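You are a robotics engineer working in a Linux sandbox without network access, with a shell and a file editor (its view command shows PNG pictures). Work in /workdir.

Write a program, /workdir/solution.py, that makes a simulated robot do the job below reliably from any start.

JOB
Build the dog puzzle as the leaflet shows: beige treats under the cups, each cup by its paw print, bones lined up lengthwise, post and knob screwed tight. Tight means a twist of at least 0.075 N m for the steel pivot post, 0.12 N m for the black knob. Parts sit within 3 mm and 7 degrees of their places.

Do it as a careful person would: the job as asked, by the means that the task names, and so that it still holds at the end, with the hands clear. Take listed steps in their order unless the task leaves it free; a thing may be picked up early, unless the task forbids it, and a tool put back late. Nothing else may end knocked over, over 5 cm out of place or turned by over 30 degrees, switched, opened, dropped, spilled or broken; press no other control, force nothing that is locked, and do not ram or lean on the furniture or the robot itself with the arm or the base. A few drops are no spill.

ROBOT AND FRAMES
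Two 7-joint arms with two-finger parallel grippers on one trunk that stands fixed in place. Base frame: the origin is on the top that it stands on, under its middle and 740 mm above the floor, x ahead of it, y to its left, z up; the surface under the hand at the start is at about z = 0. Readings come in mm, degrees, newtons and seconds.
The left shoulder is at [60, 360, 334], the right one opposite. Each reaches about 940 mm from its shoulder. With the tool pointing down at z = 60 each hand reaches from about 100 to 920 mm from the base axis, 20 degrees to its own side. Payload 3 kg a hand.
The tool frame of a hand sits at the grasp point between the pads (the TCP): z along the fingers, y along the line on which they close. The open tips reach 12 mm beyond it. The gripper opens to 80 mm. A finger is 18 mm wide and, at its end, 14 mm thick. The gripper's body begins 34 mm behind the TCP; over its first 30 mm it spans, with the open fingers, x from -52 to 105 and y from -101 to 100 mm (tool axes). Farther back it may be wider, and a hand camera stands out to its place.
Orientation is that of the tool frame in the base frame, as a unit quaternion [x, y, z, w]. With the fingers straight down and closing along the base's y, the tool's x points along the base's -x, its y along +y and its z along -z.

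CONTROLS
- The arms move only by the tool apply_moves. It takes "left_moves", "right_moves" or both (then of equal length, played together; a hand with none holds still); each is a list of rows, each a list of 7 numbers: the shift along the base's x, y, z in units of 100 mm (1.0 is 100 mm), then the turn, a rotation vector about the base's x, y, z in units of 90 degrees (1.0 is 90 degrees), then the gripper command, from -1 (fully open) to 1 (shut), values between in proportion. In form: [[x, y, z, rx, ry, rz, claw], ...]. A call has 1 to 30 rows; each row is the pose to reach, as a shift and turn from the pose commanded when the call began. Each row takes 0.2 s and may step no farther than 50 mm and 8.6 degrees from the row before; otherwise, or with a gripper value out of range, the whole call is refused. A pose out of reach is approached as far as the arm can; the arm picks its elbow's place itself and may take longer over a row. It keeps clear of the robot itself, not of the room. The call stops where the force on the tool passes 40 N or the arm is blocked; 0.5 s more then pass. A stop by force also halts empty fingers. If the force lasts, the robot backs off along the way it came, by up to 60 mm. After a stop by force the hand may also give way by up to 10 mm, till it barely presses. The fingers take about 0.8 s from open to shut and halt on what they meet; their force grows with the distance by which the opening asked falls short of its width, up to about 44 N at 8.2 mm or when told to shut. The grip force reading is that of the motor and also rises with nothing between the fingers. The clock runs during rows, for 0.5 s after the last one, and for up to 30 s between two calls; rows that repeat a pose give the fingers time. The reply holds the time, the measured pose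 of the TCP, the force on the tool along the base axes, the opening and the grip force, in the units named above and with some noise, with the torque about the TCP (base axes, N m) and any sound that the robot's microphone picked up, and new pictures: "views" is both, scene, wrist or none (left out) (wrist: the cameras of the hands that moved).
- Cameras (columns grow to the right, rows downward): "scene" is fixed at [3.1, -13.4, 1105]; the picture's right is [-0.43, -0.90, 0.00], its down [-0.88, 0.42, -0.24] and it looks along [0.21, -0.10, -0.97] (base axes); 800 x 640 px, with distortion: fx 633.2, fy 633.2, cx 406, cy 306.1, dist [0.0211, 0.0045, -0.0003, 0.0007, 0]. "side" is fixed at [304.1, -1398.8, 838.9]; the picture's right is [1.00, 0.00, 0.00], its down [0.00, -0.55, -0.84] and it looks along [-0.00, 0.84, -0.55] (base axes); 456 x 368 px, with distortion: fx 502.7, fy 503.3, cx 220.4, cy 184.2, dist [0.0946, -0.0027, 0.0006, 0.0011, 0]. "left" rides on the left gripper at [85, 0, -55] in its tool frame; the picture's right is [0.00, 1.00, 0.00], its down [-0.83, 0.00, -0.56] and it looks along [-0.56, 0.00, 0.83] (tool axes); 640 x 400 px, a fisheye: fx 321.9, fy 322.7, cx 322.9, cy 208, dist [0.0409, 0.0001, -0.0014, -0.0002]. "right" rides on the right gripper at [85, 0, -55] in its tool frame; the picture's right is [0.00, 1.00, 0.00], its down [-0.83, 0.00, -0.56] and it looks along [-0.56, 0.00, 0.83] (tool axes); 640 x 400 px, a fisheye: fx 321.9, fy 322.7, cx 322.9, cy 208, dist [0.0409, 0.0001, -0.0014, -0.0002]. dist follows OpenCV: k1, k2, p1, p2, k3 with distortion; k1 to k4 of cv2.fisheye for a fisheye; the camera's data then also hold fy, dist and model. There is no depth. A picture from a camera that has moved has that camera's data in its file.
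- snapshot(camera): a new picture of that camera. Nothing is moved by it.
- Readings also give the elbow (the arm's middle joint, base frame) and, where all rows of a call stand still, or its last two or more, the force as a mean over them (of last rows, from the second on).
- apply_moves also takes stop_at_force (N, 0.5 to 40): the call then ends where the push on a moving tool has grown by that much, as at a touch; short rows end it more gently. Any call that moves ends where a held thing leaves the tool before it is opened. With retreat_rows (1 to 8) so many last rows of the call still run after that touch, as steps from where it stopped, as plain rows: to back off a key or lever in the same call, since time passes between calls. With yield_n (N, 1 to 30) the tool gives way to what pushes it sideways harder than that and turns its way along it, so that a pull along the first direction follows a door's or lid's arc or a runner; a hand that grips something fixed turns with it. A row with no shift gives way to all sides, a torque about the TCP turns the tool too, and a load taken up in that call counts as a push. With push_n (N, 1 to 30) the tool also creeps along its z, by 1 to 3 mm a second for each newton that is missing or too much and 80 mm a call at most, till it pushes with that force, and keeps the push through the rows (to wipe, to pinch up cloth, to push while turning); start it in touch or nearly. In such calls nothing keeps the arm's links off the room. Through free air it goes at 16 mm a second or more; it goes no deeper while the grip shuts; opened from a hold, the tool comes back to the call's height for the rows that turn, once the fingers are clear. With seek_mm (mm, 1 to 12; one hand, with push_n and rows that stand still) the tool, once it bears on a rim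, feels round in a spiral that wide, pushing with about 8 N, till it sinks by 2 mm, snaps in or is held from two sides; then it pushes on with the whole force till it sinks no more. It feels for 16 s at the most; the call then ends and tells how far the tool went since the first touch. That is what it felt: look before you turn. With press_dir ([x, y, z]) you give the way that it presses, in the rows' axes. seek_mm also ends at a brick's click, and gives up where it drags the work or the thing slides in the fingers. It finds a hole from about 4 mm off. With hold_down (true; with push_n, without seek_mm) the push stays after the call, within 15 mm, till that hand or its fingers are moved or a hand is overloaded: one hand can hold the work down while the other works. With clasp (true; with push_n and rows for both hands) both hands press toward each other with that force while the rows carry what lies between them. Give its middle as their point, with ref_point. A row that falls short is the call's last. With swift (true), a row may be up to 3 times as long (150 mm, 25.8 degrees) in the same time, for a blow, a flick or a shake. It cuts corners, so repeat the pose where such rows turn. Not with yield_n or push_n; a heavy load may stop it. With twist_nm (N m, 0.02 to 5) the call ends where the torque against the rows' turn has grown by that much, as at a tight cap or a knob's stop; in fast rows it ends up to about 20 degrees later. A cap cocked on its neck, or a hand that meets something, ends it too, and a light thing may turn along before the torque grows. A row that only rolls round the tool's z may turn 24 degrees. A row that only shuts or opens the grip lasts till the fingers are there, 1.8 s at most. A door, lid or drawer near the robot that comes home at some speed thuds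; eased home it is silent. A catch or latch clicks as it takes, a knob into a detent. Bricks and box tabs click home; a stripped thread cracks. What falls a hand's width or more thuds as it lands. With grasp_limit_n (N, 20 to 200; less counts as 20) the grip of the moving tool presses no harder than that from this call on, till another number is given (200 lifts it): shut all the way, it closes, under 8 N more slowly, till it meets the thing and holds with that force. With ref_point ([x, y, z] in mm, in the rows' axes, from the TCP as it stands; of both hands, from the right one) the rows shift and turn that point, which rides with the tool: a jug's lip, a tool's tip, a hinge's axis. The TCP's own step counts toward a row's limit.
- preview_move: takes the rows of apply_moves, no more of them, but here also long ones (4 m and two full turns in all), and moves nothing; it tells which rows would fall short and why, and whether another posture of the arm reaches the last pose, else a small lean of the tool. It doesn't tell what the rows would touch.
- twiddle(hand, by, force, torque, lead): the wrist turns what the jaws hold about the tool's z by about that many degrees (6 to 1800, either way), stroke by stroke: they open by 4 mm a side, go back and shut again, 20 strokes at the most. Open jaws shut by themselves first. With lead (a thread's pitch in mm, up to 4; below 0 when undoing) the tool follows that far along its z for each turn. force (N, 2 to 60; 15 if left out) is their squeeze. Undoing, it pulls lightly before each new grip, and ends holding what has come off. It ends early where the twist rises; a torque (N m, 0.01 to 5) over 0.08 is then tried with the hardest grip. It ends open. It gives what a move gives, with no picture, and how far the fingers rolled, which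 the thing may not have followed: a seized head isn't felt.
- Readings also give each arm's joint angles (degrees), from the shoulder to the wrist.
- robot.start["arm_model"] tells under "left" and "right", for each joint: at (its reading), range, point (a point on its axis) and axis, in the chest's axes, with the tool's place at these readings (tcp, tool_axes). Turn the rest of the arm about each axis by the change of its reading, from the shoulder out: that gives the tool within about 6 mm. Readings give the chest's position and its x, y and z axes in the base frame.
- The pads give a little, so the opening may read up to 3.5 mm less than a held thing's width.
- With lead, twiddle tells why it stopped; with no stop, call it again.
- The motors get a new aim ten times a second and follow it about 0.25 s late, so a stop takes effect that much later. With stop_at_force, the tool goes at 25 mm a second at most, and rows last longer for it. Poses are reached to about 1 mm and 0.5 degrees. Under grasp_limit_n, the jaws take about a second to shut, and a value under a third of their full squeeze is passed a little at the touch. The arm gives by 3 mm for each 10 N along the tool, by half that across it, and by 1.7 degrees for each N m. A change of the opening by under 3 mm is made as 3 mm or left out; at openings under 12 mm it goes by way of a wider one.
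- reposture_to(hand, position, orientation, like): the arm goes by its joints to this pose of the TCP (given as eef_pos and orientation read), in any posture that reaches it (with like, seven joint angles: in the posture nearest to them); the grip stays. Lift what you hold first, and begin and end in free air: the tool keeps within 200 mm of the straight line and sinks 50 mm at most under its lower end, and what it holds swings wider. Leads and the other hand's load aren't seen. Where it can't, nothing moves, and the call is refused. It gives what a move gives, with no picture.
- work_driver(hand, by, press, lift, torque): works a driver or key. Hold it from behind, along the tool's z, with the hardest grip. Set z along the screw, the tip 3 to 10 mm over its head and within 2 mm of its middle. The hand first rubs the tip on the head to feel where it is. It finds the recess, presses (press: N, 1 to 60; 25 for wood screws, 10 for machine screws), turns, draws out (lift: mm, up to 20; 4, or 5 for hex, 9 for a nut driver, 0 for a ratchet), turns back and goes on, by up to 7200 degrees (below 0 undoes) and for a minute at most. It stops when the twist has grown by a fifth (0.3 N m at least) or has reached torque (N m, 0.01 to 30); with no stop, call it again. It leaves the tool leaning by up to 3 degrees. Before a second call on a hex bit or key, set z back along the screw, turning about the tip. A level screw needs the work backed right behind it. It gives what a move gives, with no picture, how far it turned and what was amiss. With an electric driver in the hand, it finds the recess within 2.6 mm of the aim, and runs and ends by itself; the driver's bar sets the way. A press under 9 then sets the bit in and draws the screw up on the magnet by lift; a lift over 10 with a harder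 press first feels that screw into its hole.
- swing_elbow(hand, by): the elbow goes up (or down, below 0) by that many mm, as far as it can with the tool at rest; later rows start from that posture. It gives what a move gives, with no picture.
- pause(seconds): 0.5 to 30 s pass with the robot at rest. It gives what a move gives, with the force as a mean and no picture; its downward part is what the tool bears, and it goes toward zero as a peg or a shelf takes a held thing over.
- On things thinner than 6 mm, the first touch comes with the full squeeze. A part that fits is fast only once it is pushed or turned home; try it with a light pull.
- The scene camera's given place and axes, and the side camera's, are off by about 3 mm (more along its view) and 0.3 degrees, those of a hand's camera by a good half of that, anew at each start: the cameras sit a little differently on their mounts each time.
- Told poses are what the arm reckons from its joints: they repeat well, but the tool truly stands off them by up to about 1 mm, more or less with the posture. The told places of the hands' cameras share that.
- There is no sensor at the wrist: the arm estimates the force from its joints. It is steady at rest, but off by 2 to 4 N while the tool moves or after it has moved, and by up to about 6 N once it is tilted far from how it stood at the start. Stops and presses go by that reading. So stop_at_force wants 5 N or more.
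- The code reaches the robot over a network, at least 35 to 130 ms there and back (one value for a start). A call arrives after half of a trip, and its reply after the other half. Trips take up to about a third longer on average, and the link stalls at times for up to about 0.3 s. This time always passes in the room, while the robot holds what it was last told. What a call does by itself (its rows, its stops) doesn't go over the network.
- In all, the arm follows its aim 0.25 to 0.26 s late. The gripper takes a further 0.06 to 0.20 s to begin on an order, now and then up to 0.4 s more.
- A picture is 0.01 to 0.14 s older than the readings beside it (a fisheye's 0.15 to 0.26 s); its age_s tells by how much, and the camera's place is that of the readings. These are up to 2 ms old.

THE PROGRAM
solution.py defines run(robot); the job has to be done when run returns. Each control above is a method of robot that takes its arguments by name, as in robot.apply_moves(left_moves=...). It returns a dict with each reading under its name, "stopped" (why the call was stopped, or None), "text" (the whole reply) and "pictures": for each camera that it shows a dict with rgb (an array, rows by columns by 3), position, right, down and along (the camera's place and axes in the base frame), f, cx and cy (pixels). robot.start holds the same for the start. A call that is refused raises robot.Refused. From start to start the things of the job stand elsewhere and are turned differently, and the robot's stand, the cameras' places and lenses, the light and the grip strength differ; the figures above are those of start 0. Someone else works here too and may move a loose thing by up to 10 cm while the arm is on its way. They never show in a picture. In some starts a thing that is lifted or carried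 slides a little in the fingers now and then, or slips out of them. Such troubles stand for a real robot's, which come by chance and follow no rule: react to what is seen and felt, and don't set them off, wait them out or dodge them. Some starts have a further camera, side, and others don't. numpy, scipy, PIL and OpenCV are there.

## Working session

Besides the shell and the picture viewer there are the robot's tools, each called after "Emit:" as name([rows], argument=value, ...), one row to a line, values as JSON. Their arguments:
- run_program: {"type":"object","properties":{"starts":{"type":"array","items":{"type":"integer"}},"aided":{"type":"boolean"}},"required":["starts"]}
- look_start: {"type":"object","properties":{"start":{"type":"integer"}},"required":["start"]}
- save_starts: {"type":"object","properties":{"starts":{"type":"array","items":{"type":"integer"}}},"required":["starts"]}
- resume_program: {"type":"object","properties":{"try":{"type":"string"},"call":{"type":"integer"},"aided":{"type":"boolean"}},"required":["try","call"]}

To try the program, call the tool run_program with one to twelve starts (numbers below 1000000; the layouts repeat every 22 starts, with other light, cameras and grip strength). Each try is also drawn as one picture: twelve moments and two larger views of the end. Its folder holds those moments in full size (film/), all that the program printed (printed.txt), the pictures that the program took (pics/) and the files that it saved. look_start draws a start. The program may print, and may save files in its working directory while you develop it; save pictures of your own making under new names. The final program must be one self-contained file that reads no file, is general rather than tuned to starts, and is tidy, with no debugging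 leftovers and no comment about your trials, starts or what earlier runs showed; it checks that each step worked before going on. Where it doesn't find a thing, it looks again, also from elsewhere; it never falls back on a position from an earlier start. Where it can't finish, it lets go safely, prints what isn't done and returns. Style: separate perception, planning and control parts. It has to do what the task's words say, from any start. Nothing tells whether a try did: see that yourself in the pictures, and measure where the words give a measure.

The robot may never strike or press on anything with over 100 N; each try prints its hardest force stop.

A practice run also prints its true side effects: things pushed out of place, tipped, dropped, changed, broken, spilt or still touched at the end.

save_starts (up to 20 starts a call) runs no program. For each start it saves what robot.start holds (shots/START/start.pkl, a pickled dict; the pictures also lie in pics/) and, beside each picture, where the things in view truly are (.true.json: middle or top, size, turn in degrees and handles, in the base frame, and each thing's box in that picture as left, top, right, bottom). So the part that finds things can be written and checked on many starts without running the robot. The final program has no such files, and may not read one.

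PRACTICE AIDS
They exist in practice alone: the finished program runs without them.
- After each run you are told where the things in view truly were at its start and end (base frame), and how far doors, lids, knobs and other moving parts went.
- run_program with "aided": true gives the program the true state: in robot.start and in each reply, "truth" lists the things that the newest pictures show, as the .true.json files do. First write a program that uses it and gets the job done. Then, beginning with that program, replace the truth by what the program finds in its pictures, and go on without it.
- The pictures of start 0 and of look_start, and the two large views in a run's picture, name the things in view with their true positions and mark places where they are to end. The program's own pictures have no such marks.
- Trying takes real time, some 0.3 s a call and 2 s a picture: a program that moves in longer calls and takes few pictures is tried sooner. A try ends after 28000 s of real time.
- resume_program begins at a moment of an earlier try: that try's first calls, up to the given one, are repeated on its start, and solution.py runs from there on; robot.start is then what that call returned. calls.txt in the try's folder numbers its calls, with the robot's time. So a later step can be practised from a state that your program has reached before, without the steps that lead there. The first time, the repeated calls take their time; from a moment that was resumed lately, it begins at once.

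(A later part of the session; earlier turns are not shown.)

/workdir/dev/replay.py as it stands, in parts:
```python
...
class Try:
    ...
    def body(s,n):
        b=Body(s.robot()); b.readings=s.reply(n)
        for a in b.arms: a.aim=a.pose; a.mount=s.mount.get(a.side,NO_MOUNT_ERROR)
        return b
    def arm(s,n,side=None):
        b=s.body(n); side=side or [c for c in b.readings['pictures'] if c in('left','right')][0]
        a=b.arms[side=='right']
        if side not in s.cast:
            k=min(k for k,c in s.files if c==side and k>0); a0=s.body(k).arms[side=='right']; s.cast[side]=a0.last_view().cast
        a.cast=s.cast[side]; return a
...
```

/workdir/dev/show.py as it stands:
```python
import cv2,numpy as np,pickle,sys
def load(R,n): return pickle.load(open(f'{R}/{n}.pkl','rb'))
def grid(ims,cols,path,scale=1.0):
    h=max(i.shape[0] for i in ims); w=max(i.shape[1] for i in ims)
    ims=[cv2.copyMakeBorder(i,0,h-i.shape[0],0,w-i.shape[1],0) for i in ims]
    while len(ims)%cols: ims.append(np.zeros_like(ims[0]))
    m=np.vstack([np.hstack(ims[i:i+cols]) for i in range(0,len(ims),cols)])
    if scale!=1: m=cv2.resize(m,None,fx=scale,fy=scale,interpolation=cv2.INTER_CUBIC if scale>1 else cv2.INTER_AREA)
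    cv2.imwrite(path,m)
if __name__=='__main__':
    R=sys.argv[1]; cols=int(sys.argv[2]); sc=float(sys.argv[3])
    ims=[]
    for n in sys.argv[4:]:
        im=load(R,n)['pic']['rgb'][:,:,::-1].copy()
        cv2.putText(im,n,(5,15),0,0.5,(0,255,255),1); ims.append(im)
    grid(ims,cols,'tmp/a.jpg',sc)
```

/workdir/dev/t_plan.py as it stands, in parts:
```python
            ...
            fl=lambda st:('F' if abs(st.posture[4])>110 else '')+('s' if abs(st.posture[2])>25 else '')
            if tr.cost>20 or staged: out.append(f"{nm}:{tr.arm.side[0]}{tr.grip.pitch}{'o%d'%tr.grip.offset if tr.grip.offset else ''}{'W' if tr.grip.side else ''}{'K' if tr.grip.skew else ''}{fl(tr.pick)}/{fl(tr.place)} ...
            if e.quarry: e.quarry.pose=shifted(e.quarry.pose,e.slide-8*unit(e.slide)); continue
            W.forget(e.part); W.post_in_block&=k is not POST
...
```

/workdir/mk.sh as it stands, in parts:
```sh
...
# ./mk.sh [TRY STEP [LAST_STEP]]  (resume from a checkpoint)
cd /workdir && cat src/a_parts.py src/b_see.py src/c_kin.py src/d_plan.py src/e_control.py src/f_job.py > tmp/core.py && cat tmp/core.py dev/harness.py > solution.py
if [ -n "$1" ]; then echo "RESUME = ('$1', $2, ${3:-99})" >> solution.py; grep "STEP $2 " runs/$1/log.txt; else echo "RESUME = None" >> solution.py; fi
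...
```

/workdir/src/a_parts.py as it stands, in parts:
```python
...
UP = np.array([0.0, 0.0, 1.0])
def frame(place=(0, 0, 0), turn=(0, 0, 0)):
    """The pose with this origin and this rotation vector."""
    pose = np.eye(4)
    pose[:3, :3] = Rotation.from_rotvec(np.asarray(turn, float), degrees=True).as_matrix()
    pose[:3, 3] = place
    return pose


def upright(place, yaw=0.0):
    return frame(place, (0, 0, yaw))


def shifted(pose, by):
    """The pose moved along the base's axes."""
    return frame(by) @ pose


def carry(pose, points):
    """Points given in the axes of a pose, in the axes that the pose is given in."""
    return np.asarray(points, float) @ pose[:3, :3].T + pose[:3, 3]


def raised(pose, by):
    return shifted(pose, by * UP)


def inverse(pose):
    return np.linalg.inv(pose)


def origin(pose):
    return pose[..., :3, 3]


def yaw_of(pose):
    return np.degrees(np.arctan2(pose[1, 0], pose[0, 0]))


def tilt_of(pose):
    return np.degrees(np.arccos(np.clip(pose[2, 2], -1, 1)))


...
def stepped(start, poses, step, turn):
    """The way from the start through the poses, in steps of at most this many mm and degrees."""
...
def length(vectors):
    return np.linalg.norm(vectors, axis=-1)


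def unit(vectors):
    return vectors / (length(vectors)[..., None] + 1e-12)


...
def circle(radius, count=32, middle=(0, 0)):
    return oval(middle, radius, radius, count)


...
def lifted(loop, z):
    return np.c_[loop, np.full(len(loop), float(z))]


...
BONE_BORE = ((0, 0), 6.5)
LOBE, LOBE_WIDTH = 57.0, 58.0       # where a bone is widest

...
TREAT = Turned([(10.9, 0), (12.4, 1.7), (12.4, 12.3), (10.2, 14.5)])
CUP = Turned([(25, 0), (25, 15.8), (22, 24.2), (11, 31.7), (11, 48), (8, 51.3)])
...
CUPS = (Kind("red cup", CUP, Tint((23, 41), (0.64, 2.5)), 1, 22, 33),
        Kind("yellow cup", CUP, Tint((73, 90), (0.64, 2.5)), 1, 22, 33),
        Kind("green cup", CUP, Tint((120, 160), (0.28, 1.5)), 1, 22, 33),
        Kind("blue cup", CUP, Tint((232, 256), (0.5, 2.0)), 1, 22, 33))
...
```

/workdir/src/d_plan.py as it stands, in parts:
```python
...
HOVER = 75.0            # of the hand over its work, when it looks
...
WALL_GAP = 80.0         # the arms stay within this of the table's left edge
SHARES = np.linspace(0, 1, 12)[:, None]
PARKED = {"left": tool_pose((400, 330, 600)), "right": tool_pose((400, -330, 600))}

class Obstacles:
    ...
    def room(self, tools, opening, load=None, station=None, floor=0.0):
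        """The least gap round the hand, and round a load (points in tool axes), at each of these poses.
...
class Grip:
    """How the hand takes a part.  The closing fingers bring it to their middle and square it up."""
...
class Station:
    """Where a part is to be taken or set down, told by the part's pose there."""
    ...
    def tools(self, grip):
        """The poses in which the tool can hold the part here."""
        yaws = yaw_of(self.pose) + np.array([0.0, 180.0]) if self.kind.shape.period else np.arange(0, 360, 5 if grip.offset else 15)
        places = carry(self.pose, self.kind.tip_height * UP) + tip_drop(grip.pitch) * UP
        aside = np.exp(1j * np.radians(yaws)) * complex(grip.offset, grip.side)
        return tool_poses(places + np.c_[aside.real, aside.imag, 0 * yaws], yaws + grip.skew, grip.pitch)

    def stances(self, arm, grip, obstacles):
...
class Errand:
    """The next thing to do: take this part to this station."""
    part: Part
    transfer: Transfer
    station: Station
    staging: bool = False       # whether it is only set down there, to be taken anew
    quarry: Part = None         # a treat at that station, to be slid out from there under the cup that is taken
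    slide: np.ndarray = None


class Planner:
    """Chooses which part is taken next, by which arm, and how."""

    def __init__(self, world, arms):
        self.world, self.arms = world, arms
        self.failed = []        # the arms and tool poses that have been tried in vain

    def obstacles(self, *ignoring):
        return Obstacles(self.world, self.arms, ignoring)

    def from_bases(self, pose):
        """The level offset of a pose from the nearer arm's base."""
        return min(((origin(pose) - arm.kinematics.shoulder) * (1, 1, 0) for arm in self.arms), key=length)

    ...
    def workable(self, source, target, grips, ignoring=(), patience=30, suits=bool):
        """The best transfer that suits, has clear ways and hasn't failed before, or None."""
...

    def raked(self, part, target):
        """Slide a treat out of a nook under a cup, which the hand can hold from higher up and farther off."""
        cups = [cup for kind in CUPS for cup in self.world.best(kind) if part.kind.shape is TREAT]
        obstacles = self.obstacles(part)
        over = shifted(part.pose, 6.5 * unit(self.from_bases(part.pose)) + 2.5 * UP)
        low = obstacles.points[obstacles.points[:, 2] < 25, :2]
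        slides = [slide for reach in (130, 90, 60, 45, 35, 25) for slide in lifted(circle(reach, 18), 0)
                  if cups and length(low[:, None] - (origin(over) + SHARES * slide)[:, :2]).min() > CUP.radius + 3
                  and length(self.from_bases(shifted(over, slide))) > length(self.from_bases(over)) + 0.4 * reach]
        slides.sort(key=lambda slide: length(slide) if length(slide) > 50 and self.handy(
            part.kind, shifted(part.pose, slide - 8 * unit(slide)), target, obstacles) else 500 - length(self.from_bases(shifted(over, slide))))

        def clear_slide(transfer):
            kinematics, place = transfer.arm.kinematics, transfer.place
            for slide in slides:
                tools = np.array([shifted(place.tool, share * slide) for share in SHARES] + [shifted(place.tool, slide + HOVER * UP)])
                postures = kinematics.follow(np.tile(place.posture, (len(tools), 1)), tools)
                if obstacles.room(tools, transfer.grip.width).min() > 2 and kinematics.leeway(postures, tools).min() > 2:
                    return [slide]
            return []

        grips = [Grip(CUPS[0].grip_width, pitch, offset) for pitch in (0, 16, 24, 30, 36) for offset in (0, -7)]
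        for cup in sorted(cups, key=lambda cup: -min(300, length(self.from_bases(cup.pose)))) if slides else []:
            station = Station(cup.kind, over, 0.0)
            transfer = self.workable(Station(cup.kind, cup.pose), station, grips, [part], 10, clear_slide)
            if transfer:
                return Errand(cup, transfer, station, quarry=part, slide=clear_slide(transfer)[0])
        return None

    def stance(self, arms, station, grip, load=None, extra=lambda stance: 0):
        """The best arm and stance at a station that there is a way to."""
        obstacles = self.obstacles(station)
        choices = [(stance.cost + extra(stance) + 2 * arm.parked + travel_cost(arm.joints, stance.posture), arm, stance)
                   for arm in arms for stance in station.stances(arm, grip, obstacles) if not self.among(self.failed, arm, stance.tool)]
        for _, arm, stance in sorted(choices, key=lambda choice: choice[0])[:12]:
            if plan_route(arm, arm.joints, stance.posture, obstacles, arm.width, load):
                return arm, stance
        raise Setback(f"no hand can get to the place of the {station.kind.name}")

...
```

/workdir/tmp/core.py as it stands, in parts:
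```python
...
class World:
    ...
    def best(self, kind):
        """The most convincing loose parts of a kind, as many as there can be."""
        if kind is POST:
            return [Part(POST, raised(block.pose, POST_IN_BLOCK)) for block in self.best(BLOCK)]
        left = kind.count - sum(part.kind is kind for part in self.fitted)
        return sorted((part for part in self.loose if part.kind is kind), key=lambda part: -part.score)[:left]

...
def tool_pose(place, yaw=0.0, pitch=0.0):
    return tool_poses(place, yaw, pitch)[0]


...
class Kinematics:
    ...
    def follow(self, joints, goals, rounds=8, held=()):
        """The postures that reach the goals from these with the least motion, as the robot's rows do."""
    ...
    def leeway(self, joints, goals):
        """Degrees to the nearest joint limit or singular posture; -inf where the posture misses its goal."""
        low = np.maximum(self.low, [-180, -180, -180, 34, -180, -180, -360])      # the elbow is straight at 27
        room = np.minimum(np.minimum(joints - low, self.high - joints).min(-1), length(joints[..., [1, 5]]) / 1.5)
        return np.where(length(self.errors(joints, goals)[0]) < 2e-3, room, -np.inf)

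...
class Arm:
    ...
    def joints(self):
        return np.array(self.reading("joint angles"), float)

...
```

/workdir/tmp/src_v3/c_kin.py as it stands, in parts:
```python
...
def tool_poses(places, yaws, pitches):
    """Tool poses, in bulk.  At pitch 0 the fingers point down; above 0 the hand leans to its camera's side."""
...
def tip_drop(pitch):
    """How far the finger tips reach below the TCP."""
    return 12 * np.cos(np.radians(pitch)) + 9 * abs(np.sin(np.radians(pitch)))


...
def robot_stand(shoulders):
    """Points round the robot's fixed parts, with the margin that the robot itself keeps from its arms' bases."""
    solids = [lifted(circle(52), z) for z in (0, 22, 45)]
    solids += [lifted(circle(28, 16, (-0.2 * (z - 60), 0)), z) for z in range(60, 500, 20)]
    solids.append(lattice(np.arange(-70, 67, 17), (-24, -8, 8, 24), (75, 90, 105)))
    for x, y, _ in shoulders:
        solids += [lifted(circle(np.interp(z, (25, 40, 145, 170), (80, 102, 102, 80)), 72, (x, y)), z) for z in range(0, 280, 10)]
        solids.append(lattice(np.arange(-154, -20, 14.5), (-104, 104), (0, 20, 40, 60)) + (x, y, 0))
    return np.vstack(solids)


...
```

```bash
cd /workdir && python3 - <<'E'
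import sys; sys.path.insert(0,'dev')
from replay import *
m=[]
for d in sorted(glob.glob('runs/0[12]*/rec.pkl')):
    rec=pickle.load(open(d,'rb'))
    for n,(name,kw,r) in enumerate(rec):
        if isinstance(r,dict) and name!='preview_move':
            for s in('left','right'):
                if s+'_joint angles' in r and name!='start': m.append((r[s+'_joint angles'][3],d[5:17],n,s))
m.sort(); seen=set()
for x in m[:200]:
    if x[1] not in seen: seen.add(x[1]); print(x)
T=Try('024_start9'); a=T.body(92).arms[1]
for p in ((177,388.5,66),(177,388,51),(182,405,51),(225,416,51)):
    g=tool_pose(p,180,36)[None]; q=a.kinematics.follow(a.joints[None],g,20); print(p,q,a.kinematics.leeway(q,g))
E
grep -h "pv:" runs/02*/log.txt | cut -c1-260
```

```text
(40.7, '024_start26/', 93, 'right')
(41.9, '020_start9/r', 73, 'right')
(43.0, '023_start5/r', 252, 'left')
(43.9, '024_start12/', 29, 'right')
(47.4, '023_start4/r', 242, 'right')
(47.5, '024_start9/r', 46, 'right')
(49.4, '022_start4/r', 44, 'right')
(51.5, '011_start10/', 71, 'right')
(51.9, '023_start2/r', 159, 'left')
(52.1, '023_start3/r', 156, 'left')
(52.4, '024_start19/', 164, 'left')
(52.7, '015_start10/', 84, 'right')
(53.3, '017_start10/', 83, 'right')
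(177, 388.5, 66) [[  73.59   69.42   -0.91   48.76   36.19   76.74 -120.14]] [14.76]
(177, 388, 51) [[  73.56   71.26   -0.82   47.57   36.22   76.18 -120.48]] [13.57]
(182, 405, 51) [[  69.03   92.72   29.37   10.87    3.94   89.01 -109.38]] [-inf]
(225, 416, 51) [[  59.23   72.84   23.62   48.7     9.33   73.93 -114.42]] [-inf]
#21 t70    pv: right hand would fall short: row 8, 9, 10, 11, 12, 13, 14, 15, 16, 17, 18, 19, 20, 21, 22, 23, 24, 25 (row 8: the arm would meet the robot's body; short by 4.0 mm and 0.0 degrees; no clear posture reaches the last pose from here)
#22 t70    pv: right hand would fall short: row 11, 12, 13, 14, 15, 16, 17, 18, 19, 20, 21, 22, 23, 24, 25 (row 11: the arm would meet the robot's body; short by 4.0 mm and 0.0 degrees; no clear posture reaches the last pose from here)
#23 t70    pv: right hand would fall short: row 13, 14, 15, 16, 17, 18, 19, 20, 21, 22, 23, 24, 25 (row 13: the arm would meet the robot's body; short by 5.0 mm and 0.0 degrees; no clear posture reaches the last pose from here)
#24 t70    pv: right hand would fall short: row 12, 13, 14, 15, 16, 17, 18, 19, 20, 21, 22, 23, 24, 25 (row 12: the arm would meet the robot's body; short by 5.0 mm and 0.0 degrees; no clear posture reaches the last pose from here)
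#25 t70    pv: right hand would fall short: row 12, 13, 14, 15, 16, 17, 18, 19, 20, 21, 22, 23, 24, 25 (row 12: the arm would meet the robot's body; short by 5.0 mm and 0.0 degrees; no clear posture reaches the last pose from here)
#26 t70    pv: right hand would fall short: row 16, 17, 18, 19, 20, 21, 22, 23, 24, 25 (row 16: the arm would meet the robot's body; short by 6.0 mm and 0.0 degrees; no clear posture reaches the last pose from here)
#27 t70    pv: right hand would fall short: row 15, 16, 17, 18, 19, 20, 21, 22, 23, 24, 25 (row 15: the arm would meet the robot's body; short by 3.0 mm and 0.0 degrees; no clear posture reaches the last pose from here)
#30 t73    pv: right hand would fall short: row 8, 9, 10, 11, 12, 13, 14, 15, 16, 17, 18, 19, 20, 21, 22, 23, 24, 25 (row 8: the arm would meet the robot's body; short by 3.0 mm and 0.0 degrees; no clear posture reaches the last pose from here)
#31 t73    pv: right hand would fall short: row 11, 12, 13, 14, 15, 16, 17, 18, 19, 20, 21, 22, 23, 24, 25 (row 11: the arm would meet the robot's body; short by 4.0 mm and 0.0 degrees; no clear posture reaches the last pose from here)
#32 t73    pv: right hand would fall short: row 13, 14, 15, 16, 17, 18, 19, 20, 21, 22, 23, 24, 25 (row 13: the arm would meet the robot's body; short by 5.0 mm and 0.0 degrees; no clear posture reaches the last pose from here)
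#33 t73    pv: right hand would fall short: row 12, 13, 14, 15, 16, 17, 18, 19, 20, 21, 22, 23, 24, 25 (row 12: the arm would meet the robot's body; short by 4.0 mm and 0.0 degrees; no clear posture reaches the last pose from here)
#34 t73    pv: right hand would fall short: row 12, 13, 14, 15, 16, 17, 18, 19, 20, 21, 22, 23, 24, 25 (row 12: the arm would meet the robot's body; short by 5.0 mm and 0.0 degrees; no clear posture reaches the last pose from here)
#35 t73    pv: right hand would fall short: row 16, 17, 18, 19, 20, 21, 22, 23, 24, 25 (row 16: the arm would meet the robot's body; short by 5.0 mm and 0.0 degrees; no clear posture reaches the last pose from here)
#36 t73    pv: right hand would fall short: row 15, 16, 17, 18, 19, 20, 21, 22, 23, 24, 25 (row 15: the arm would meet the robot's body; short by 3.0 mm and 0.0 degrees; no clear posture reaches the last pose from here)
#39 t77    pv: right hand would fall short: row 9, 10, 11, 12, 13, 14, 15, 16, 17, 18, 19, 20, 21, 22, 23, 24, 25 (row 9: the arm would meet the robot's body; short by 5.0 mm and 0.0 degrees; no clear posture reaches the last pose from here)
#40 t77    pv: right hand would fall short: row 12, 13, 14, 15, 16, 17, 18, 19, 20, 21, 22, 23, 24, 25 (row 12: the arm would meet the robot's body; short by 6.0 mm and 0.0 degrees; no clear posture reaches the last pose from here)
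#41 t77    pv: right hand would fall short: row 13, 14, 15, 16, 17, 18, 19, 20, 21, 22, 23, 24, 25 (row 13: the arm would meet the robot's body; short by 3.0 mm and 0.0 degrees; no clear posture reaches the last pose from here)
#42 t77    pv: right hand would fall short: row 13, 14, 15, 16, 17, 18, 19, 20, 21, 22, 23, 24, 25 (row 13: the arm would meet the robot's body; short by 6.0 mm and 0.0 degrees; no clear posture reaches the last pose from here)
#43 t77    pv: right hand would fall short: row 12, 13, 14, 15, 16, 17, 18, 19, 20, 21, 22, 23, 24, 25 (row 12: the arm would meet the robot's body; short by 3.0 mm and 0.0 degrees; no clear posture reaches the last pose from here)
#44 t77    pv: right hand would fall short: row 16, 17, 18, 19, 20, 21, 22, 23, 24, 25 (row 16: the arm would meet the robot's body; short by 4.0 mm and 0.0 degrees; no clear posture reaches the last pose from here)
#45 t77    pv: right hand would fall short: row 16, 17, 18, 19, 20, 21, 22, 23, 24, 25 (row 16: the arm would meet the other arm; short by 5.0 mm and 0.0 degrees; no clear posture reaches the last pose from here)
#48 t81    pv: right hand would fall short: row 9, 10, 11, 12, 13, 14, 15, 16, 17, 18, 19, 20, 21, 22, 23, 24, 25 (row 9: the arm would meet the robot's body; short by 5.0 mm and 0.0 degrees; no clear posture reaches the last pose from here)
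#49 t81    pv: right hand would fall short: row 12, 13, 14, 15, 16, 17, 18, 19, 20, 21, 22, 23, 24, 25 (row 12: the arm would meet the robot's body; short by 6.0 mm and 0.0 degrees; no clear posture reaches the last pose from here)
#50 t81    pv: right hand would fall short: row 13, 14, 15, 16, 17, 18, 19, 20, 21, 22, 23, 24, 25 (row 13: the arm would meet the robot's body; short by 3.0 mm and 0.0 degrees; no clear posture reaches the last pose from here)
#51 t81    pv: right hand would fall short: row 13, 14, 15, 16, 17, 18, 19, 20, 21, 22, 23, 24, 25 (row 13: the arm would meet the robot's body; short by 5.0 mm and 0.0 degrees; no clear posture reaches the last pose from here)
#52 t81    pv: right hand would fall short: row 12, 13, 14, 15, 16, 17, 18, 19, 20, 21, 22, 23, 24, 25 (row 12: the arm would meet the robot's body; short by 3.0 mm and 0.0 degrees; no clear posture reaches the last pose from here)
#53 t81    pv: right hand would fall short: row 16, 17, 18, 19, 20, 21, 22, 23, 24, 25 (row 16: the arm would meet the robot's body; short by 4.0 mm and 0.0 degrees; no clear posture reaches the last pose from here)
#54 t81    pv: right hand would fall short: row 16, 17, 18, 19, 20, 21, 22, 23, 24, 25 (row 16: the arm would meet the robot's body; short by 4.0 mm and 0.0 degrees; no clear posture reaches the last pose from here)
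#57 t84    pv: right hand would fall short: row 9, 10, 11, 12, 13, 14, 15, 16, 17, 18, 19, 20, 21, 22, 23, 24, 25 (row 9: the arm would meet the other arm; short by 6.0 mm and 0.0 degrees; no clear posture reaches the last pose from here)
#58 t84    pv: right hand would fall short: row 12, 13, 14, 15, 16, 17, 18, 19, 20, 21, 22, 23, 24, 25 (row 12: the arm would meet the robot's body; short by 5.0 mm and 0.0 degrees; no clear posture reaches the last pose from here)
#59 t84    pv: right hand would fall short: row 14, 15, 16, 17, 18, 19, 20, 21, 22, 23, 24, 25 (row 14: the arm would meet the robot's body; short by 5.0 mm and 0.0 degrees; no clear posture reaches the last pose from here)
#60 t84    pv: right hand would fall short: row 13, 14, 15, 16, 17, 18, 19, 20, 21, 22, 23, 24, 25 (row 13: the arm would meet the robot's body; short by 4.0 mm and 0.0 degrees; no clear posture reaches the last pose from here)
#61 t84    pv: right hand would fall short: row 13, 14, 15, 16, 17, 18, 19, 20, 21, 22, 23, 24, 25 (row 13: the arm would meet the robot's body; short by 5.0 mm and 0.0 degrees; no clear posture reaches the last pose from here)
#62 t84    pv: right hand would fall short: row 17, 18, 19, 20, 21, 22, 23, 24, 25 (row 17: the arm would meet the robot's body; short by 6.0 mm and 0.0 degrees; no clear posture reaches the last pose from here)
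#63 t84    pv: right hand would fall short: row 16, 17, 18, 19, 20, 21, 22, 23, 24, 25 (row 16: the arm would meet the robot's body; short by 4.0 mm and 0.0 degrees; no clear posture reaches the last pose from here)
#66 t88    pv: right hand would fall short: row 9, 10, 11, 12, 13, 14, 15, 16, 17, 18, 19, 20, 21, 22, 23, 24, 25 (row 9: the arm would meet the robot's body; short by 4.0 mm and 0.0 degrees; no clear posture reaches the last pose from here)
#67 t88    pv: right hand would fall short: row 12, 13, 14, 15, 16, 17, 18, 19, 20, 21, 22, 23, 24, 25 (row 12: the arm would meet the robot's body; short by 4.0 mm and 0.0 degrees; no clear posture reaches the last pose from here)
#68 t88    pv: right hand would fall short: row 14, 15, 16, 17, 18, 19, 20, 21, 22, 23, 24, 25 (row 14: the arm would meet the robot's body; short by 5.0 mm and 0.0 degrees; no clear posture reaches the last pose from here)
#69 t88    pv: right hand would fall short: row 13, 14, 15, 16, 17, 18, 19, 20, 21, 22, 23, 24, 25 (row 13: the arm would meet the robot's body; short by 4.0 mm and 0.0 degrees; no clear posture reaches the last pose from here)
#70 t88    pv: right hand would fall short: row 13, 14, 15, 16, 17, 18, 19, 20, 21, 22, 23, 24, 25 (row 13: the arm would meet the robot's body; short by 5.0 mm and 0.0 degrees; no clear posture reaches the last pose from here)
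#71 t88    pv: right hand would fall short: row 17, 18, 19, 20, 21, 22, 23, 24, 25 (row 17: the arm would meet the robot's body; short by 6.0 mm and 0.0 degrees; no clear posture reaches the last pose from here)
#72 t88    pv: right hand would fall short: row 17, 18, 19, 20, 21, 22, 23, 24, 25 (row 17: the arm would meet the robot's body; short by 6.0 mm and 0.0 degrees; no clear posture reaches the last pose from here)
#6 t9    pv: right hand would fall short: row 15, 16, 17, 18, 19, 20, 21, 22, 23 (row 15: the arm would meet the robot's body; short by 4.0 mm and 0.0 degrees; no clear posture reaches the last pose from here)
#7 t9    pv: right hand would fall short: row 15, 16, 17, 18, 19, 20, 21, 22, 23 (row 15: the arm would meet the robot's body; short by 8.0 mm and 0.0 degrees; no clear posture reaches the last pose from here)
#8 t9    pv: right hand would fall short: row 13, 14, 15, 16, 17, 18, 19, 20, 21, 22, 23 (row 13: the arm would meet the robot's body; short by 3.0 mm and 0.0 degrees; no clear posture reaches the last pose from here)
#9 t9    pv: right hand would fall short: row 12, 13, 14, 15, 16, 17, 18, 19, 20, 21, 22, 23 (row 12: the arm would meet the robot's body; short by 3.0 mm and 0.0 degrees; no clear posture reaches the last pose from here)
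#10 t9    pv: right hand would fall short: row 12, 13, 14, 15, 16, 17, 18, 19, 20, 21, 22, 23 (row 12: the arm would meet the robot's body; short by 4.0 mm and 0.0 degrees; no clear posture reaches the last pose from here)
#11 t9    pv: right hand would fall short: row 13, 14, 15, 16, 17, 18, 19, 20, 21, 22, 23 (row 13: the arm would meet the robot's body; short by 10.0 mm and 0.0 degrees; no clear posture reaches the last pose from here)
#12 t9    pv: right hand would fall short: row 14, 15, 16, 17, 18, 19, 20, 21, 22, 23 (row 14: the arm would meet the robot's body; short by 8.0 mm and 0.0 degrees; no clear posture reaches the last pose from here)
#13 t9    pv: right hand would fall short: row 16, 17, 18, 19, 20, 21, 22, 23 (row 16: the arm would meet the robot's body; short by 7.0 mm and 0.0 degrees; no clear posture reaches the last pose from here)
#14 t9    pv: right hand would fall short: row 16, 17, 18, 19, 20, 21, 22, 23 (row 16: the arm would meet the robot's body; short by 10.0 mm and 0.0 degrees; no clear posture reaches the last pose from here)
#15 t9    pv: right hand would fall short: row 15, 16, 17, 18, 19, 20, 21, 22, 23 (row 15: the arm would meet the robot's body; short by 5.0 mm and 0.0 degrees; no clear posture reaches the last pose from here)
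#16 t9    pv: right hand would fall short: row 13, 14, 15, 16, 17, 18, 19, 20, 21, 22, 23 (row 13: the arm would meet the robot's body; short by 3.0 mm and 0.0 degrees; no clear posture reaches the last pose from here)
#17 t9    pv: right hand would fall short: row 12, 13, 14, 15, 16, 17, 18, 19, 20, 21, 22, 23 (row 12: the arm would meet the robot's body; short by 3.0 mm and 0.0 degrees; no clear posture reaches the last pose from here)
#18 t9    pv: right hand would fall short: row 12, 13, 14, 15, 16, 17, 18, 19, 20, 21, 22, 23 (row 12: the arm would meet the robot's body; short by 4.0 mm and 0.0 degrees; no clear posture reaches the last pose from here)
#19 t9    pv: right hand would fall short: row 13, 14, 15, 16, 17, 18, 19, 20, 21, 22, 23 (row 13: the arm would meet the robot's body; short by 10.0 mm and 0.0 degrees; no clear posture reaches the last pose from here)
#20 t9    pv: right hand would fall short: row 14, 15, 16, 17, 18, 19, 20, 21, 22, 23 (row 14: the arm would meet the robot's body; short by 8.0 mm and 0.0 degrees; no clear posture reaches the last pose from here)
#21 t9    pv: right hand would fall short: row 16, 17, 18, 19, 20, 21, 22, 23 (row 16: the arm would meet the other arm; short by 8.0 mm and 0.0 degrees; no clear posture reaches the last pose from here)
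#22 t9    pv: right hand would fall short: row 16, 17, 18, 19, 20, 21, 22, 23 (row 16: the arm would meet the other arm; short by 6.0 mm and 0.0 degrees; no clear posture reaches the last pose from here)
#23 t9    pv: right hand would fall short: row 15, 16, 17, 18, 19, 20, 21, 22, 23 (row 15: the arm would meet the other arm; short by 3.0 mm and 0.0 degrees; no clear posture reaches the last pose from here)
#24 t9    pv: right hand would fall short: row 13, 14, 15, 16, 17, 18, 19, 20, 21, 22, 23 (row 13: the arm would meet the robot's body; short by 3.0 mm and 0.0 degrees; no clear posture reaches the last pose from here)
#25 t9    pv: right hand would fall short: row 12, 13, 14, 15, 16, 17, 18, 19, 20, 21, 22, 23 (row 12: the arm would meet the robot's body; short by 3.0 mm and 0.0 degrees; no clear posture reaches the last pose from here)
#26 t9    pv: right hand would fall short: row 12, 13, 14, 15, 16, 17, 18, 19, 20, 21, 22, 23 (row 12: the arm would meet the robot's body; short by 4.0 mm and 0.0 degrees; no clear posture reaches the last pose from here)
#27 t9    pv: right hand would fall short: row 11, 12, 13, 14, 15, 16, 17, 18, 19, 20, 21, 22, 23 (row 11: the arm would meet the other arm; short by 6.0 mm and 0.0 degrees; no clear posture reaches the last pose from here)
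< truncated lines 82-186 >
...ort by 6.0 mm and 0.0 degrees; no clear posture reaches the last pose from here)
#134 t20    pv: right hand would fall short: row 10, 11, 12, 13, 14, 15, 16, 17, 18, 19, 20, 21, 22, 23 (row 10: the arm would meet the robot's body; short by 8.0 mm and 0.0 degrees; no clear posture reaches the last pose from here)
#135 t20    pv: right hand would fall short: row 15, 16, 17, 18, 19, 20, 21, 22, 23 (row 15: the arm would meet the robot's body; short by 7.0 mm and 0.0 degrees; no clear posture reaches the last pose from here)
#136 t20    pv: right hand would fall short: row 9, 10, 11, 12, 13, 14, 15, 16, 17, 18, 19, 20, 21, 22, 23 (row 9: the arm would meet the robot's body; short by 7.0 mm and 0.0 degrees; no clear posture reaches the last pose from here)
#137 t20    pv: right hand would fall short: row 7, 8, 9, 10, 11, 12, 13, 14, 15, 16, 17, 18, 19, 20, 21, 22, 23 (row 7: the arm would meet the robot's body; short by 10.0 mm and 0.0 degrees; no clear posture reaches the last pose from here)
#138 t20    pv: right hand would fall short: row 5, 6, 7, 8, 9, 10, 11, 12, 13, 14, 15, 16, 17, 18, 19, 20, 21, 22, 23 (row 5: the arm would meet the robot's body; short by 4.0 mm and 0.0 degrees; no clear posture reaches the last pose from here)
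#139 t20    pv: right hand would fall short: row 5, 6, 7, 8, 9, 10, 11, 12, 13, 14, 15, 16, 17, 18, 19, 20, 21, 22, 23 (row 5: the arm would meet the robot's body; short by 5.0 mm and 0.0 degrees; no clear posture reaches the last pose from here)
#140 t20    pv: right hand would fall short: row 5, 6, 7, 8, 9, 10, 11, 12, 13, 14, 15, 16, 17, 18, 19, 20, 21, 22, 23 (row 5: the arm would meet the robot's body; short by 3.0 mm and 0.0 degrees; no clear posture reaches the last pose from here)
#141 t20    pv: right hand would fall short: row 7, 8, 9, 10, 11, 12, 13, 14, 15, 16, 17, 18, 19, 20, 21, 22, 23 (row 7: the arm would meet the robot's body; short by 6.0 mm and 0.0 degrees; no clear posture reaches the last pose from here)
#142 t20    pv: right hand would fall short: row 10, 11, 12, 13, 14, 15, 16, 17, 18, 19, 20, 21, 22, 23 (row 10: the arm would meet the robot's body; short by 8.0 mm and 0.0 degrees; no clear posture reaches the last pose from here)
#143 t20    pv: right hand would fall short: row 16, 17, 18, 19, 20, 21, 22, 23 (row 16: the arm would meet the other arm; short by 8.0 mm and 0.0 degrees; no clear posture reaches the last pose from here)
#144 t20    pv: right hand would fall short: row 10, 11, 12, 13, 14, 15, 16, 17, 18, 19, 20, 21, 22, 23 (row 10: the arm would meet the robot's body; short by 9.0 mm and 0.0 degrees; no clear posture reaches the last pose from here)
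#145 t20    pv: right hand would fall short: row 7, 8, 9, 10, 11, 12, 13, 14, 15, 16, 17, 18, 19, 20, 21, 22, 23 (row 7: the arm would meet the robot's body; short by 4.0 mm and 0.0 degrees; no clear posture reaches the last pose from here)
#146 t20    pv: right hand would fall short: row 6, 7, 8, 9, 10, 11, 12, 13, 14, 15, 16, 17, 18, 19, 20, 21, 22, 23 (row 6: the arm would meet the robot's body; short by 6.0 mm and 0.0 degrees; no clear posture reaches the last pose from here)
#147 t20    pv: right hand would fall short: row 6, 7, 8, 9, 10, 11, 12, 13, 14, 15, 16, 17, 18, 19, 20, 21, 22, 23 (row 6: the arm would meet the robot's body; short by 7.0 mm and 0.0 degrees; no clear posture reaches the last pose from here)
#148 t20    pv: right hand would fall short: row 6, 7, 8, 9, 10, 11, 12, 13, 14, 15, 16, 17, 18, 19, 20, 21, 22, 23 (row 6: the arm would meet the robot's body; short by 5.0 mm and 0.0 degrees; no clear posture reaches the last pose from here)
#149 t20    pv: right hand would fall short: row 8, 9, 10, 11, 12, 13, 14, 15, 16, 17, 18, 19, 20, 21, 22, 23 (row 8: the arm would meet the robot's body; short by 8.0 mm and 0.0 degrees; no clear posture reaches the last pose from here)
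#150 t20    pv: right hand would fall short: row 11, 12, 13, 14, 15, 16, 17, 18, 19, 20, 21, 22, 23 (row 11: the arm would meet the other arm; short by 10.0 mm and 0.0 degrees; no clear posture reaches the last pose from here)
#151 t20    pv: right hand would fall short: row 19, 20, 21, 22, 23 (row 19: the arm would meet the robot's body; short by 7.0 mm and 0.0 degrees; no clear posture reaches the last pose from here)
#152 t20    pv: right hand would fall short: row 14, 15, 16, 17, 18, 19, 20, 21, 22, 23 (row 14: the arm would meet the robot's body; short by 10.0 mm and 0.0 degrees; no clear posture reaches the last pose from here)
#153 t20    pv: right hand would fall short: row 11, 12, 13, 14, 15, 16, 17, 18, 19, 20, 21, 22, 23 (row 11: the arm would meet the robot's body; short by 5.0 mm and 0.0 degrees; no clear posture reaches the last pose from here)
#154 t20    pv: right hand would fall short: row 10, 11, 12, 13, 14, 15, 16, 17, 18, 19, 20, 21, 22, 23 (row 10: the arm would meet the robot's body; short by 7.0 mm and 0.0 degrees; no clear posture reaches the last pose from here)
#155 t20    pv: right hand would fall short: row 10, 11, 12, 13, 14, 15, 16, 17, 18, 19, 20, 21, 22, 23 (row 10: the arm would meet the robot's body; short by 8.0 mm and 0.0 degrees; no clear posture reaches the last pose from here)
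#156 t20    pv: right hand would fall short: row 10, 11, 12, 13, 14, 15, 16, 17, 18, 19, 20, 21, 22, 23 (row 10: the arm would meet the robot's body; short by 5.0 mm and 0.0 degrees; no clear posture reaches the last pose from here)
#157 t20    pv: right hand would fall short: row 12, 13, 14, 15, 16, 17, 18, 19, 20, 21, 22, 23 (row 12: the arm would meet the robot's body; short by 9.0 mm and 0.0 degrees; no clear posture reaches the last pose from here)
#158 t20    pv: right hand would fall short: row 15, 16, 17, 18, 19, 20, 21, 22, 23 (row 15: the arm would meet the robot's body; short by 10.0 mm and 0.0 degrees; no clear posture reaches the last pose from here)
#159 t20    pv: right hand would fall short: row 19, 20, 21, 22, 23 (row 19: the arm would meet the robot's body; short by 7.0 mm and 0.0 degrees; no clear posture reaches the last pose from here)
#160 t20    pv: right hand would fall short: row 14, 15, 16, 17, 18, 19, 20, 21, 22, 23 (row 14: the arm would meet the robot's body; short by 9.0 mm and 0.0 degrees; no clear posture reaches the last pose from here)
#161 t20    pv: right hand would fall short: row 11, 12, 13, 14, 15, 16, 17, 18, 19, 20, 21, 22, 23 (row 11: the arm would meet the robot's body; short by 4.0 mm and 0.0 degrees; no clear posture reaches the last pose from here)
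#162 t20    pv: right hand would fall short: row 10, 11, 12, 13, 14, 15, 16, 17, 18, 19, 20, 21, 22, 23 (row 10: the arm would meet the robot's body; short by 6.0 mm and 0.0 degrees; no clear posture reaches the last pose from here)
#163 t20    pv: right hand would fall short: row 10, 11, 12, 13, 14, 15, 16, 17, 18, 19, 20, 21, 22, 23 (row 10: the arm would meet the robot's body; short by 7.0 mm and 0.0 degrees; no clear posture reaches the last pose from here)
#164 t20    pv: right hand would fall short: row 10, 11, 12, 13, 14, 15, 16, 17, 18, 19, 20, 21, 22, 23 (row 10: the arm would meet the robot's body; short by 5.0 mm and 0.0 degrees; no clear posture reaches the last pose from here)
#165 t20    pv: right hand would fall short: row 12, 13, 14, 15, 16, 17, 18, 19, 20, 21, 22, 23 (row 12: the arm would meet the robot's body; short by 8.0 mm and 0.0 degrees; no clear posture reaches the last pose from here)
#166 t20    pv: right hand would fall short: row 15, 16, 17, 18, 19, 20, 21, 22, 23 (row 15: the arm would meet the robot's body; short by 10.0 mm and 0.0 degrees; no clear posture reaches the last pose from here)
#167 t20    pv: right hand would fall short: row 19, 20, 21, 22, 23 (row 19: the arm would meet the robot's body; short by 7.0 mm and 0.0 degrees; no clear posture reaches the last pose from here)
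#168 t20    pv: right hand would fall short: row 18, 19, 20, 21, 22, 23 (row 18: the arm would meet the robot's body; short by 9.0 mm and 0.0 degrees; no clear posture reaches the last pose from here)
#169 t20    pv: right hand would fall short: row 17, 18, 19, 20, 21, 22, 23 (row 17: the arm would meet the other arm; short by 6.0 mm and 0.0 degrees; no clear posture reaches the last pose from here)
#170 t20    pv: right hand would fall short: row 15, 16, 17, 18, 19, 20, 21, 22, 23 (row 15: the arm would meet the other arm; short by 8.0 mm and 0.0 degrees; no clear posture reaches the last pose from here)
#171 t20    pv: right hand would fall short: row 15, 16, 17, 18, 19, 20, 21, 22, 23 (row 15: the arm would meet the other arm; short by 10.0 mm and 0.0 degrees; no clear posture reaches the last pose from here)
#172 t20    pv: right hand would fall short: row 15, 16, 17, 18, 19, 20, 21, 22, 23 (row 15: the arm would meet the other arm; short by 8.0 mm and 0.0 degrees; no clear posture reaches the last pose from here)
#173 t20    pv: right hand would fall short: row 17, 18, 19, 20, 21, 22, 23 (row 17: the arm would meet the other arm; short by 10.0 mm and 0.0 degrees; no clear posture reaches the last pose from here)
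#174 t20    pv: right hand would fall short: row 18, 19, 20, 21, 22, 23 (row 18: the arm would meet the robot's body; short by 7.0 mm and 0.0 degrees; no clear posture reaches the last pose from here)
#175 t20    pv: right hand would fall short: row 21, 22, 23 (row 21: the arm would meet the robot's body; short by 9.0 mm and 0.0 degrees; no clear posture reaches the last pose from here)
#176 t20    pv: right hand would fall short: row 18, 19, 20, 21, 22, 23 (row 18: the arm would meet the robot's body; short by 3.0 mm and 0.0 degrees; no clear posture reaches the last pose from here)
#177 t20    pv: right hand would fall short: row 16, 17, 18, 19, 20, 21, 22, 23 (row 16: the arm would meet the robot's body; short by 6.0 mm and 0.0 degrees; no clear posture reaches the last pose from here)
#178 t20    pv: right hand would fall short: row 15, 16, 17, 18, 19, 20, 21, 22, 23 (row 15: the arm would meet the robot's body; short by 8.0 mm and 0.0 degrees; no clear posture reaches the last pose from here)
#179 t20    pv: right hand would fall short: row 15, 16, 17, 18, 19, 20, 21, 22, 23 (row 15: the arm would meet the robot's body; short by 9.0 mm and 0.0 degrees; no clear posture reaches the last pose from here)
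#180 t20    pv: right hand would fall short: row 15, 16, 17, 18, 19, 20, 21, 22, 23 (row 15: the arm would meet the robot's body; short by 7.0 mm and 0.0 degrees; no clear posture reaches the last pose from here)
#181 t20    pv: right hand would fall short: row 17, 18, 19, 20, 21, 22, 23 (row 17: the arm would meet the robot's body; short by 10.0 mm and 0.0 degrees; no clear posture reaches the last pose from here)
#182 t20    pv: right hand would fall short: row 19, 20, 21, 22, 23 (row 19: the arm would meet the robot's body; short by 4.0 mm and 0.0 degrees; no clear posture reaches the last pose from here)
#183 t20    pv: right hand would fall short: row 19, 20, 21, 22, 23 (row 19: the arm would meet the robot's body; short by 8.0 mm and 0.0 degrees; no clear posture reaches the last pose from here)
#184 t20    pv: right hand would fall short: row 17, 18, 19, 20, 21, 22, 23 (row 17: the arm would meet the robot's body; short by 3.0 mm and 0.0 degrees; no clear posture reaches the last pose from here)
#185 t20    pv: right hand would fall short: row 16, 17, 18, 19, 20, 21, 22, 23 (row 16: the arm would meet the robot's body; short by 6.0 mm and 0.0 degrees; no clear posture reaches the last pose from here)
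#186 t20    pv: right hand would fall short: row 15, 16, 17, 18, 19, 20, 21, 22, 23 (row 15: the arm would meet the robot's body; short by 8.0 mm and 0.0 degrees; no clear posture reaches the last pose from here)
#187 t20    pv: right hand would fall short: row 15, 16, 17, 18, 19, 20, 21, 22, 23 (row 15: the arm would meet the robot's body; short by 9.0 mm and 0.0 degrees; no clear posture reaches the last pose from here)
#188 t20    pv: right hand would fall short: row 15, 16, 17, 18, 19, 20, 21, 22, 23 (row 15: the arm would meet the robot's body; short by 7.0 mm and 0.0 degrees; no clear posture reaches the last pose from here)
#189 t20    pv: right hand would fall short: row 17, 18, 19, 20, 21, 22, 23 (row 17: the arm would meet the robot's body; short by 10.0 mm and 0.0 degrees; no clear posture reaches the last pose from here)
#190 t20    pv: right hand would fall short: row 18, 19, 20, 21, 22, 23 (row 18: the arm would meet the robot's body; short by 9.0 mm and 0.0 degrees; no clear posture reaches the last pose from here)
#191 t20    pv: right hand would fall short: row 19, 20, 21, 22, 23 (row 19: the arm would meet the robot's body; short by 8.0 mm and 0.0 degrees; no clear posture reaches the last pose from here)
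#192 t20    pv: right hand would fall short: row 17, 18, 19, 20, 21, 22, 23 (row 17: the arm would meet the robot's body; short by 3.0 mm and 0.0 degrees; no clear posture reaches the last pose from here)
#193 t20    pv: right hand would fall short: row 17, 18, 19, 20, 21, 22, 23 (row 17: the arm would meet the robot's body; short by 7.0 mm and 0.0 degrees; no clear posture reaches the last pose from here)
#194 t20    pv: right hand would fall short: row 17, 18, 19, 20, 21, 22, 23 (row 17: the arm would meet the robot's body; short by 6.0 mm and 0.0 degrees; no clear posture reaches the last pose from here)
#195 t20    pv: right hand would fall short: row 18, 19, 20, 21, 22, 23 (row 18: the arm would meet the robot's body; short by 8.0 mm and 0.0 degrees; no clear posture reaches the last pose from here)
#196 t20    pv: right hand would fall short: row 17, 18, 19, 20, 21, 22, 23 (row 17: the arm would meet the robot's body; short by 7.0 mm and 0.0 degrees; no clear posture reaches the last pose from here)
#197 t20    pv: right hand would fall short: row 17, 18, 19, 20, 21, 22, 23 (row 17: the arm would meet the robot's body; short by 7.0 mm and 0.0 degrees; no clear posture reaches the last pose from here)
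#198 t20    pv: right hand would fall short: row 18, 19, 20, 21, 22, 23 (row 18: the arm would meet the robot's body; short by 9.0 mm and 0.0 degrees; no clear posture reaches the last pose from here)
#23 t78    pv: right hand would fall short: row 1 (row 1: the arm would meet the robot's body; short by 9.0 mm and 0.0 degrees; no clear posture reaches the last pose from here)
#107 t251    pv: right hand would fall short: row 1 (row 1: the arm would meet the robot's body; short by 14.0 mm and 0.0 degrees; no clear posture reaches the last pose from here; it does with the tool turned by [-6.0, 13.0, 5.0] degrees about th
#108 t251    pv: right hand would fall short: row 1 (row 1: the arm would meet the robot's body; short by 14.0 mm and 0.0 degrees; no clear posture reaches the last pose from here; it does with the tool turned by [-6.0, 13.0, 5.0] degrees about th
```

```bash
cd /workdir && cp -r src tmp/src_v4 && python3 - <<'E'
import re
def sub(path, old, new, count=1):
    s=open(path).read()
    assert s.count(old)>=1, (path, old[:60])
    open(path,'w').write(s.replace(old,new,count))
sub('src/a_parts.py','LOBE, LOBE_WIDTH = 57.0, 58.0','LOBE, LOBE_WIDTH = 57.0, 55.0')
sub('src/c_kin.py','np.interp(z, (25, 40, 145, 170), (80, 102, 102, 80))','np.interp(z, (25, 40, 145, 170), (94, 102, 102, 80))')
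P='src/d_plan.py'
sub(P,'''        yaws = yaw_of(self.pose) + np.array([0.0, 180.0]) if self.kind.shape.period else np.arange(0, 360, 5 if grip.offset else 15)
        places = carry(self.pose, self.kind.tip_height * UP) + tip_drop(grip.pitch) * UP
        aside = np.exp(1j * np.radians(yaws)) * complex(grip.offset, grip.side)
        return tool_poses(places + np.c_[aside.real, aside.imag, 0 * yaws], yaws + grip.skew, grip.pitch)
''','''        yaws = np.arange(0, 360, self.kind.shape.period or (5 if grip.offset else 15))
        aside = np.exp(1j * np.radians(yaws)) * complex(grip.offset, grip.side)
        places = lifted(np.c_[aside.real, aside.imag], self.kind.tip_height + tip_drop(grip.pitch))
        return self.pose @ tool_poses(places, yaws + grip.skew, grip.pitch)
''')
sub(P,'''    quarry: Part = None         # a treat at that station, to be slid out from there under the cup that is taken
    slide: np.ndarray = None
''','''    quarry: Part = None         # a treat at that station, to be slid out from there under the cup that is taken
    path: list = None           # the cup's poses for that


def scoops(place, outward):
    """Ways for a cup to get over a treat beside an arm's base: the cup's poses, and the side to which it can slide on.

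    Where the rim has no room behind the treat, the cup comes in askew and its low side draws the treat off the base.
    """
    yield [upright(place + out * outward + z * UP) for out, z in ((12, 24), (6.5, 20), (6.5, 2.5))], outward
    for along in (np.cross(UP, outward), np.cross(outward, UP)):
        yield [frame(place + out * outward + ahead * along + z * UP, 20 * np.cross(along, UP))
               for out, ahead, z in ((22, -14, 30), (14, -14, 24), (14, -14, 14), (14, 14, 13), (14, 14, 10))], along
''')
s=open(P).read()
a=s.index('    def raked(self'); b=s.index('    def stance(self, arms')
s=s[:a]+'''    def raked(self, part, target):
        """Slide a treat out of a nook under a cup, which the hand can hold from higher up and farther off."""
        cups = [cup for kind in CUPS for cup in self.world.best(kind) if part.kind.shape is TREAT]
        cups.sort(key=lambda cup: -min(300, length(self.from_bases(cup.pose))))
        grips = [Grip(CUPS[0].grip_width, pitch, offset) for pitch in (0, 16, 24, 30, 36) for offset in (0, -7)]
        obstacles = self.obstacles(part)

        def clear_path(transfer):
            kinematics, place = transfer.arm.kinematics, transfer.place
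            for path in paths:
                tools = np.array(stepped(path[0], [*path, raised(path[-1], HOVER)], 12, 90)) @ inverse(path[0]) @ place.tool
                postures = kinematics.follow(np.tile(place.posture, (len(tools), 1)), tools)
                if kinematics.leeway(postures, tools).min() > 4 and obstacles.room(tools, transfer.grip.width).min() > 2.5:
                    return path
            return None

        for way, side in scoops(origin(part.pose), unit(self.from_bases(part.pose))) if cups else []:
            paths = self.slides(way, side, obstacles)
            for cup in cups if paths else []:
                station = Station(cup.kind, way[0], 0.0)
                transfer = self.workable(Station(cup.kind, cup.pose), station, grips, [part], 10, clear_path)
                if transfer:
                    return Errand(cup, transfer, station, quarry=part, path=clear_path(transfer))
        return None

    def slides(self, way, side, obstacles):
        """The paths on which a cup can slide on from the end of a way into the open, the best first."""
        low, found = obstacles.points[obstacles.points[:, 2] < 25, :2], []
        for slide in np.vstack([lifted(circle(reach, 18), 0) for reach in (30, 45, 60, 90, 130)]):
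            path = [*way, shifted(way[-1], slide)]
            gaps = length(low[:, None] - origin(np.array(stepped(way[0], path, 8, 90)))[:, :2]).min(0) - CUP.radius
            before, after = (length(self.from_bases(pose)) for pose in path[-2:])
            if gaps.min() > 2 and unit(slide) @ side > -0.2 and after - before > 0.4 * length(slide):
                found.append((max(200 - after, 0) + max(25 - gaps[-1], 0) + length(slide) / 5, path))
        return [path for _, path in sorted(found, key=lambda pair: pair[0])]

'''+s[b:]
s=s.replace('SHARES = np.linspace(0, 1, 12)[:, None]\n','')
open(P,'w').write(s)
sub('dev/t_plan.py',"{e.slide[:2].round()}'","t{tilt_of(e.path[0]):.0f} {origin(e.path[-1])[:2].round()}'")
sub('dev/t_plan.py',"e.quarry.pose=shifted(e.quarry.pose,e.slide-8*unit(e.slide))","e.quarry.pose=upright((origin(e.path[-1])-8*unit(origin(e.path[-1])-origin(e.path[-2])))*(1,1,0))")
E
./mk.sh && (python3 dev/t_plan.py 9 4 > tmp/p1.txt 2>&1 & python3 dev/t_plan.py 12 20 18 > tmp/p2.txt 2>&1; wait; cat tmp/p1.txt tmp/p2.txt)
```

```text
1913 tmp/core.py
9 [284. 186.] 80s bei:r36/c13->[190. 379.]RAKE yellow cup h-165 t20 [203. 414.] bei:r24s/c20 gre:l-45/c20
4 [257. 181.] 65s bei:l-45/c41 bei:r30/c11->[200. 379.]RAKE yellow cup h180 t0 [254. 378.] bei:r8s/sc32 gre:l-45/c22
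12 [305. 190.] 59s bei:l-31s/c22 bei:r30/c13->[189. 324.]RAKE yellow cup h165 t0 [194. 266.] col:unseen
20 [323. -21.] 21s bei:r25o-6s/c20 ora:l0o57s/c13->[495.  29.]
18 [277.  81.] 30s bei:r13o-9Ws/c34 col:unseen
```

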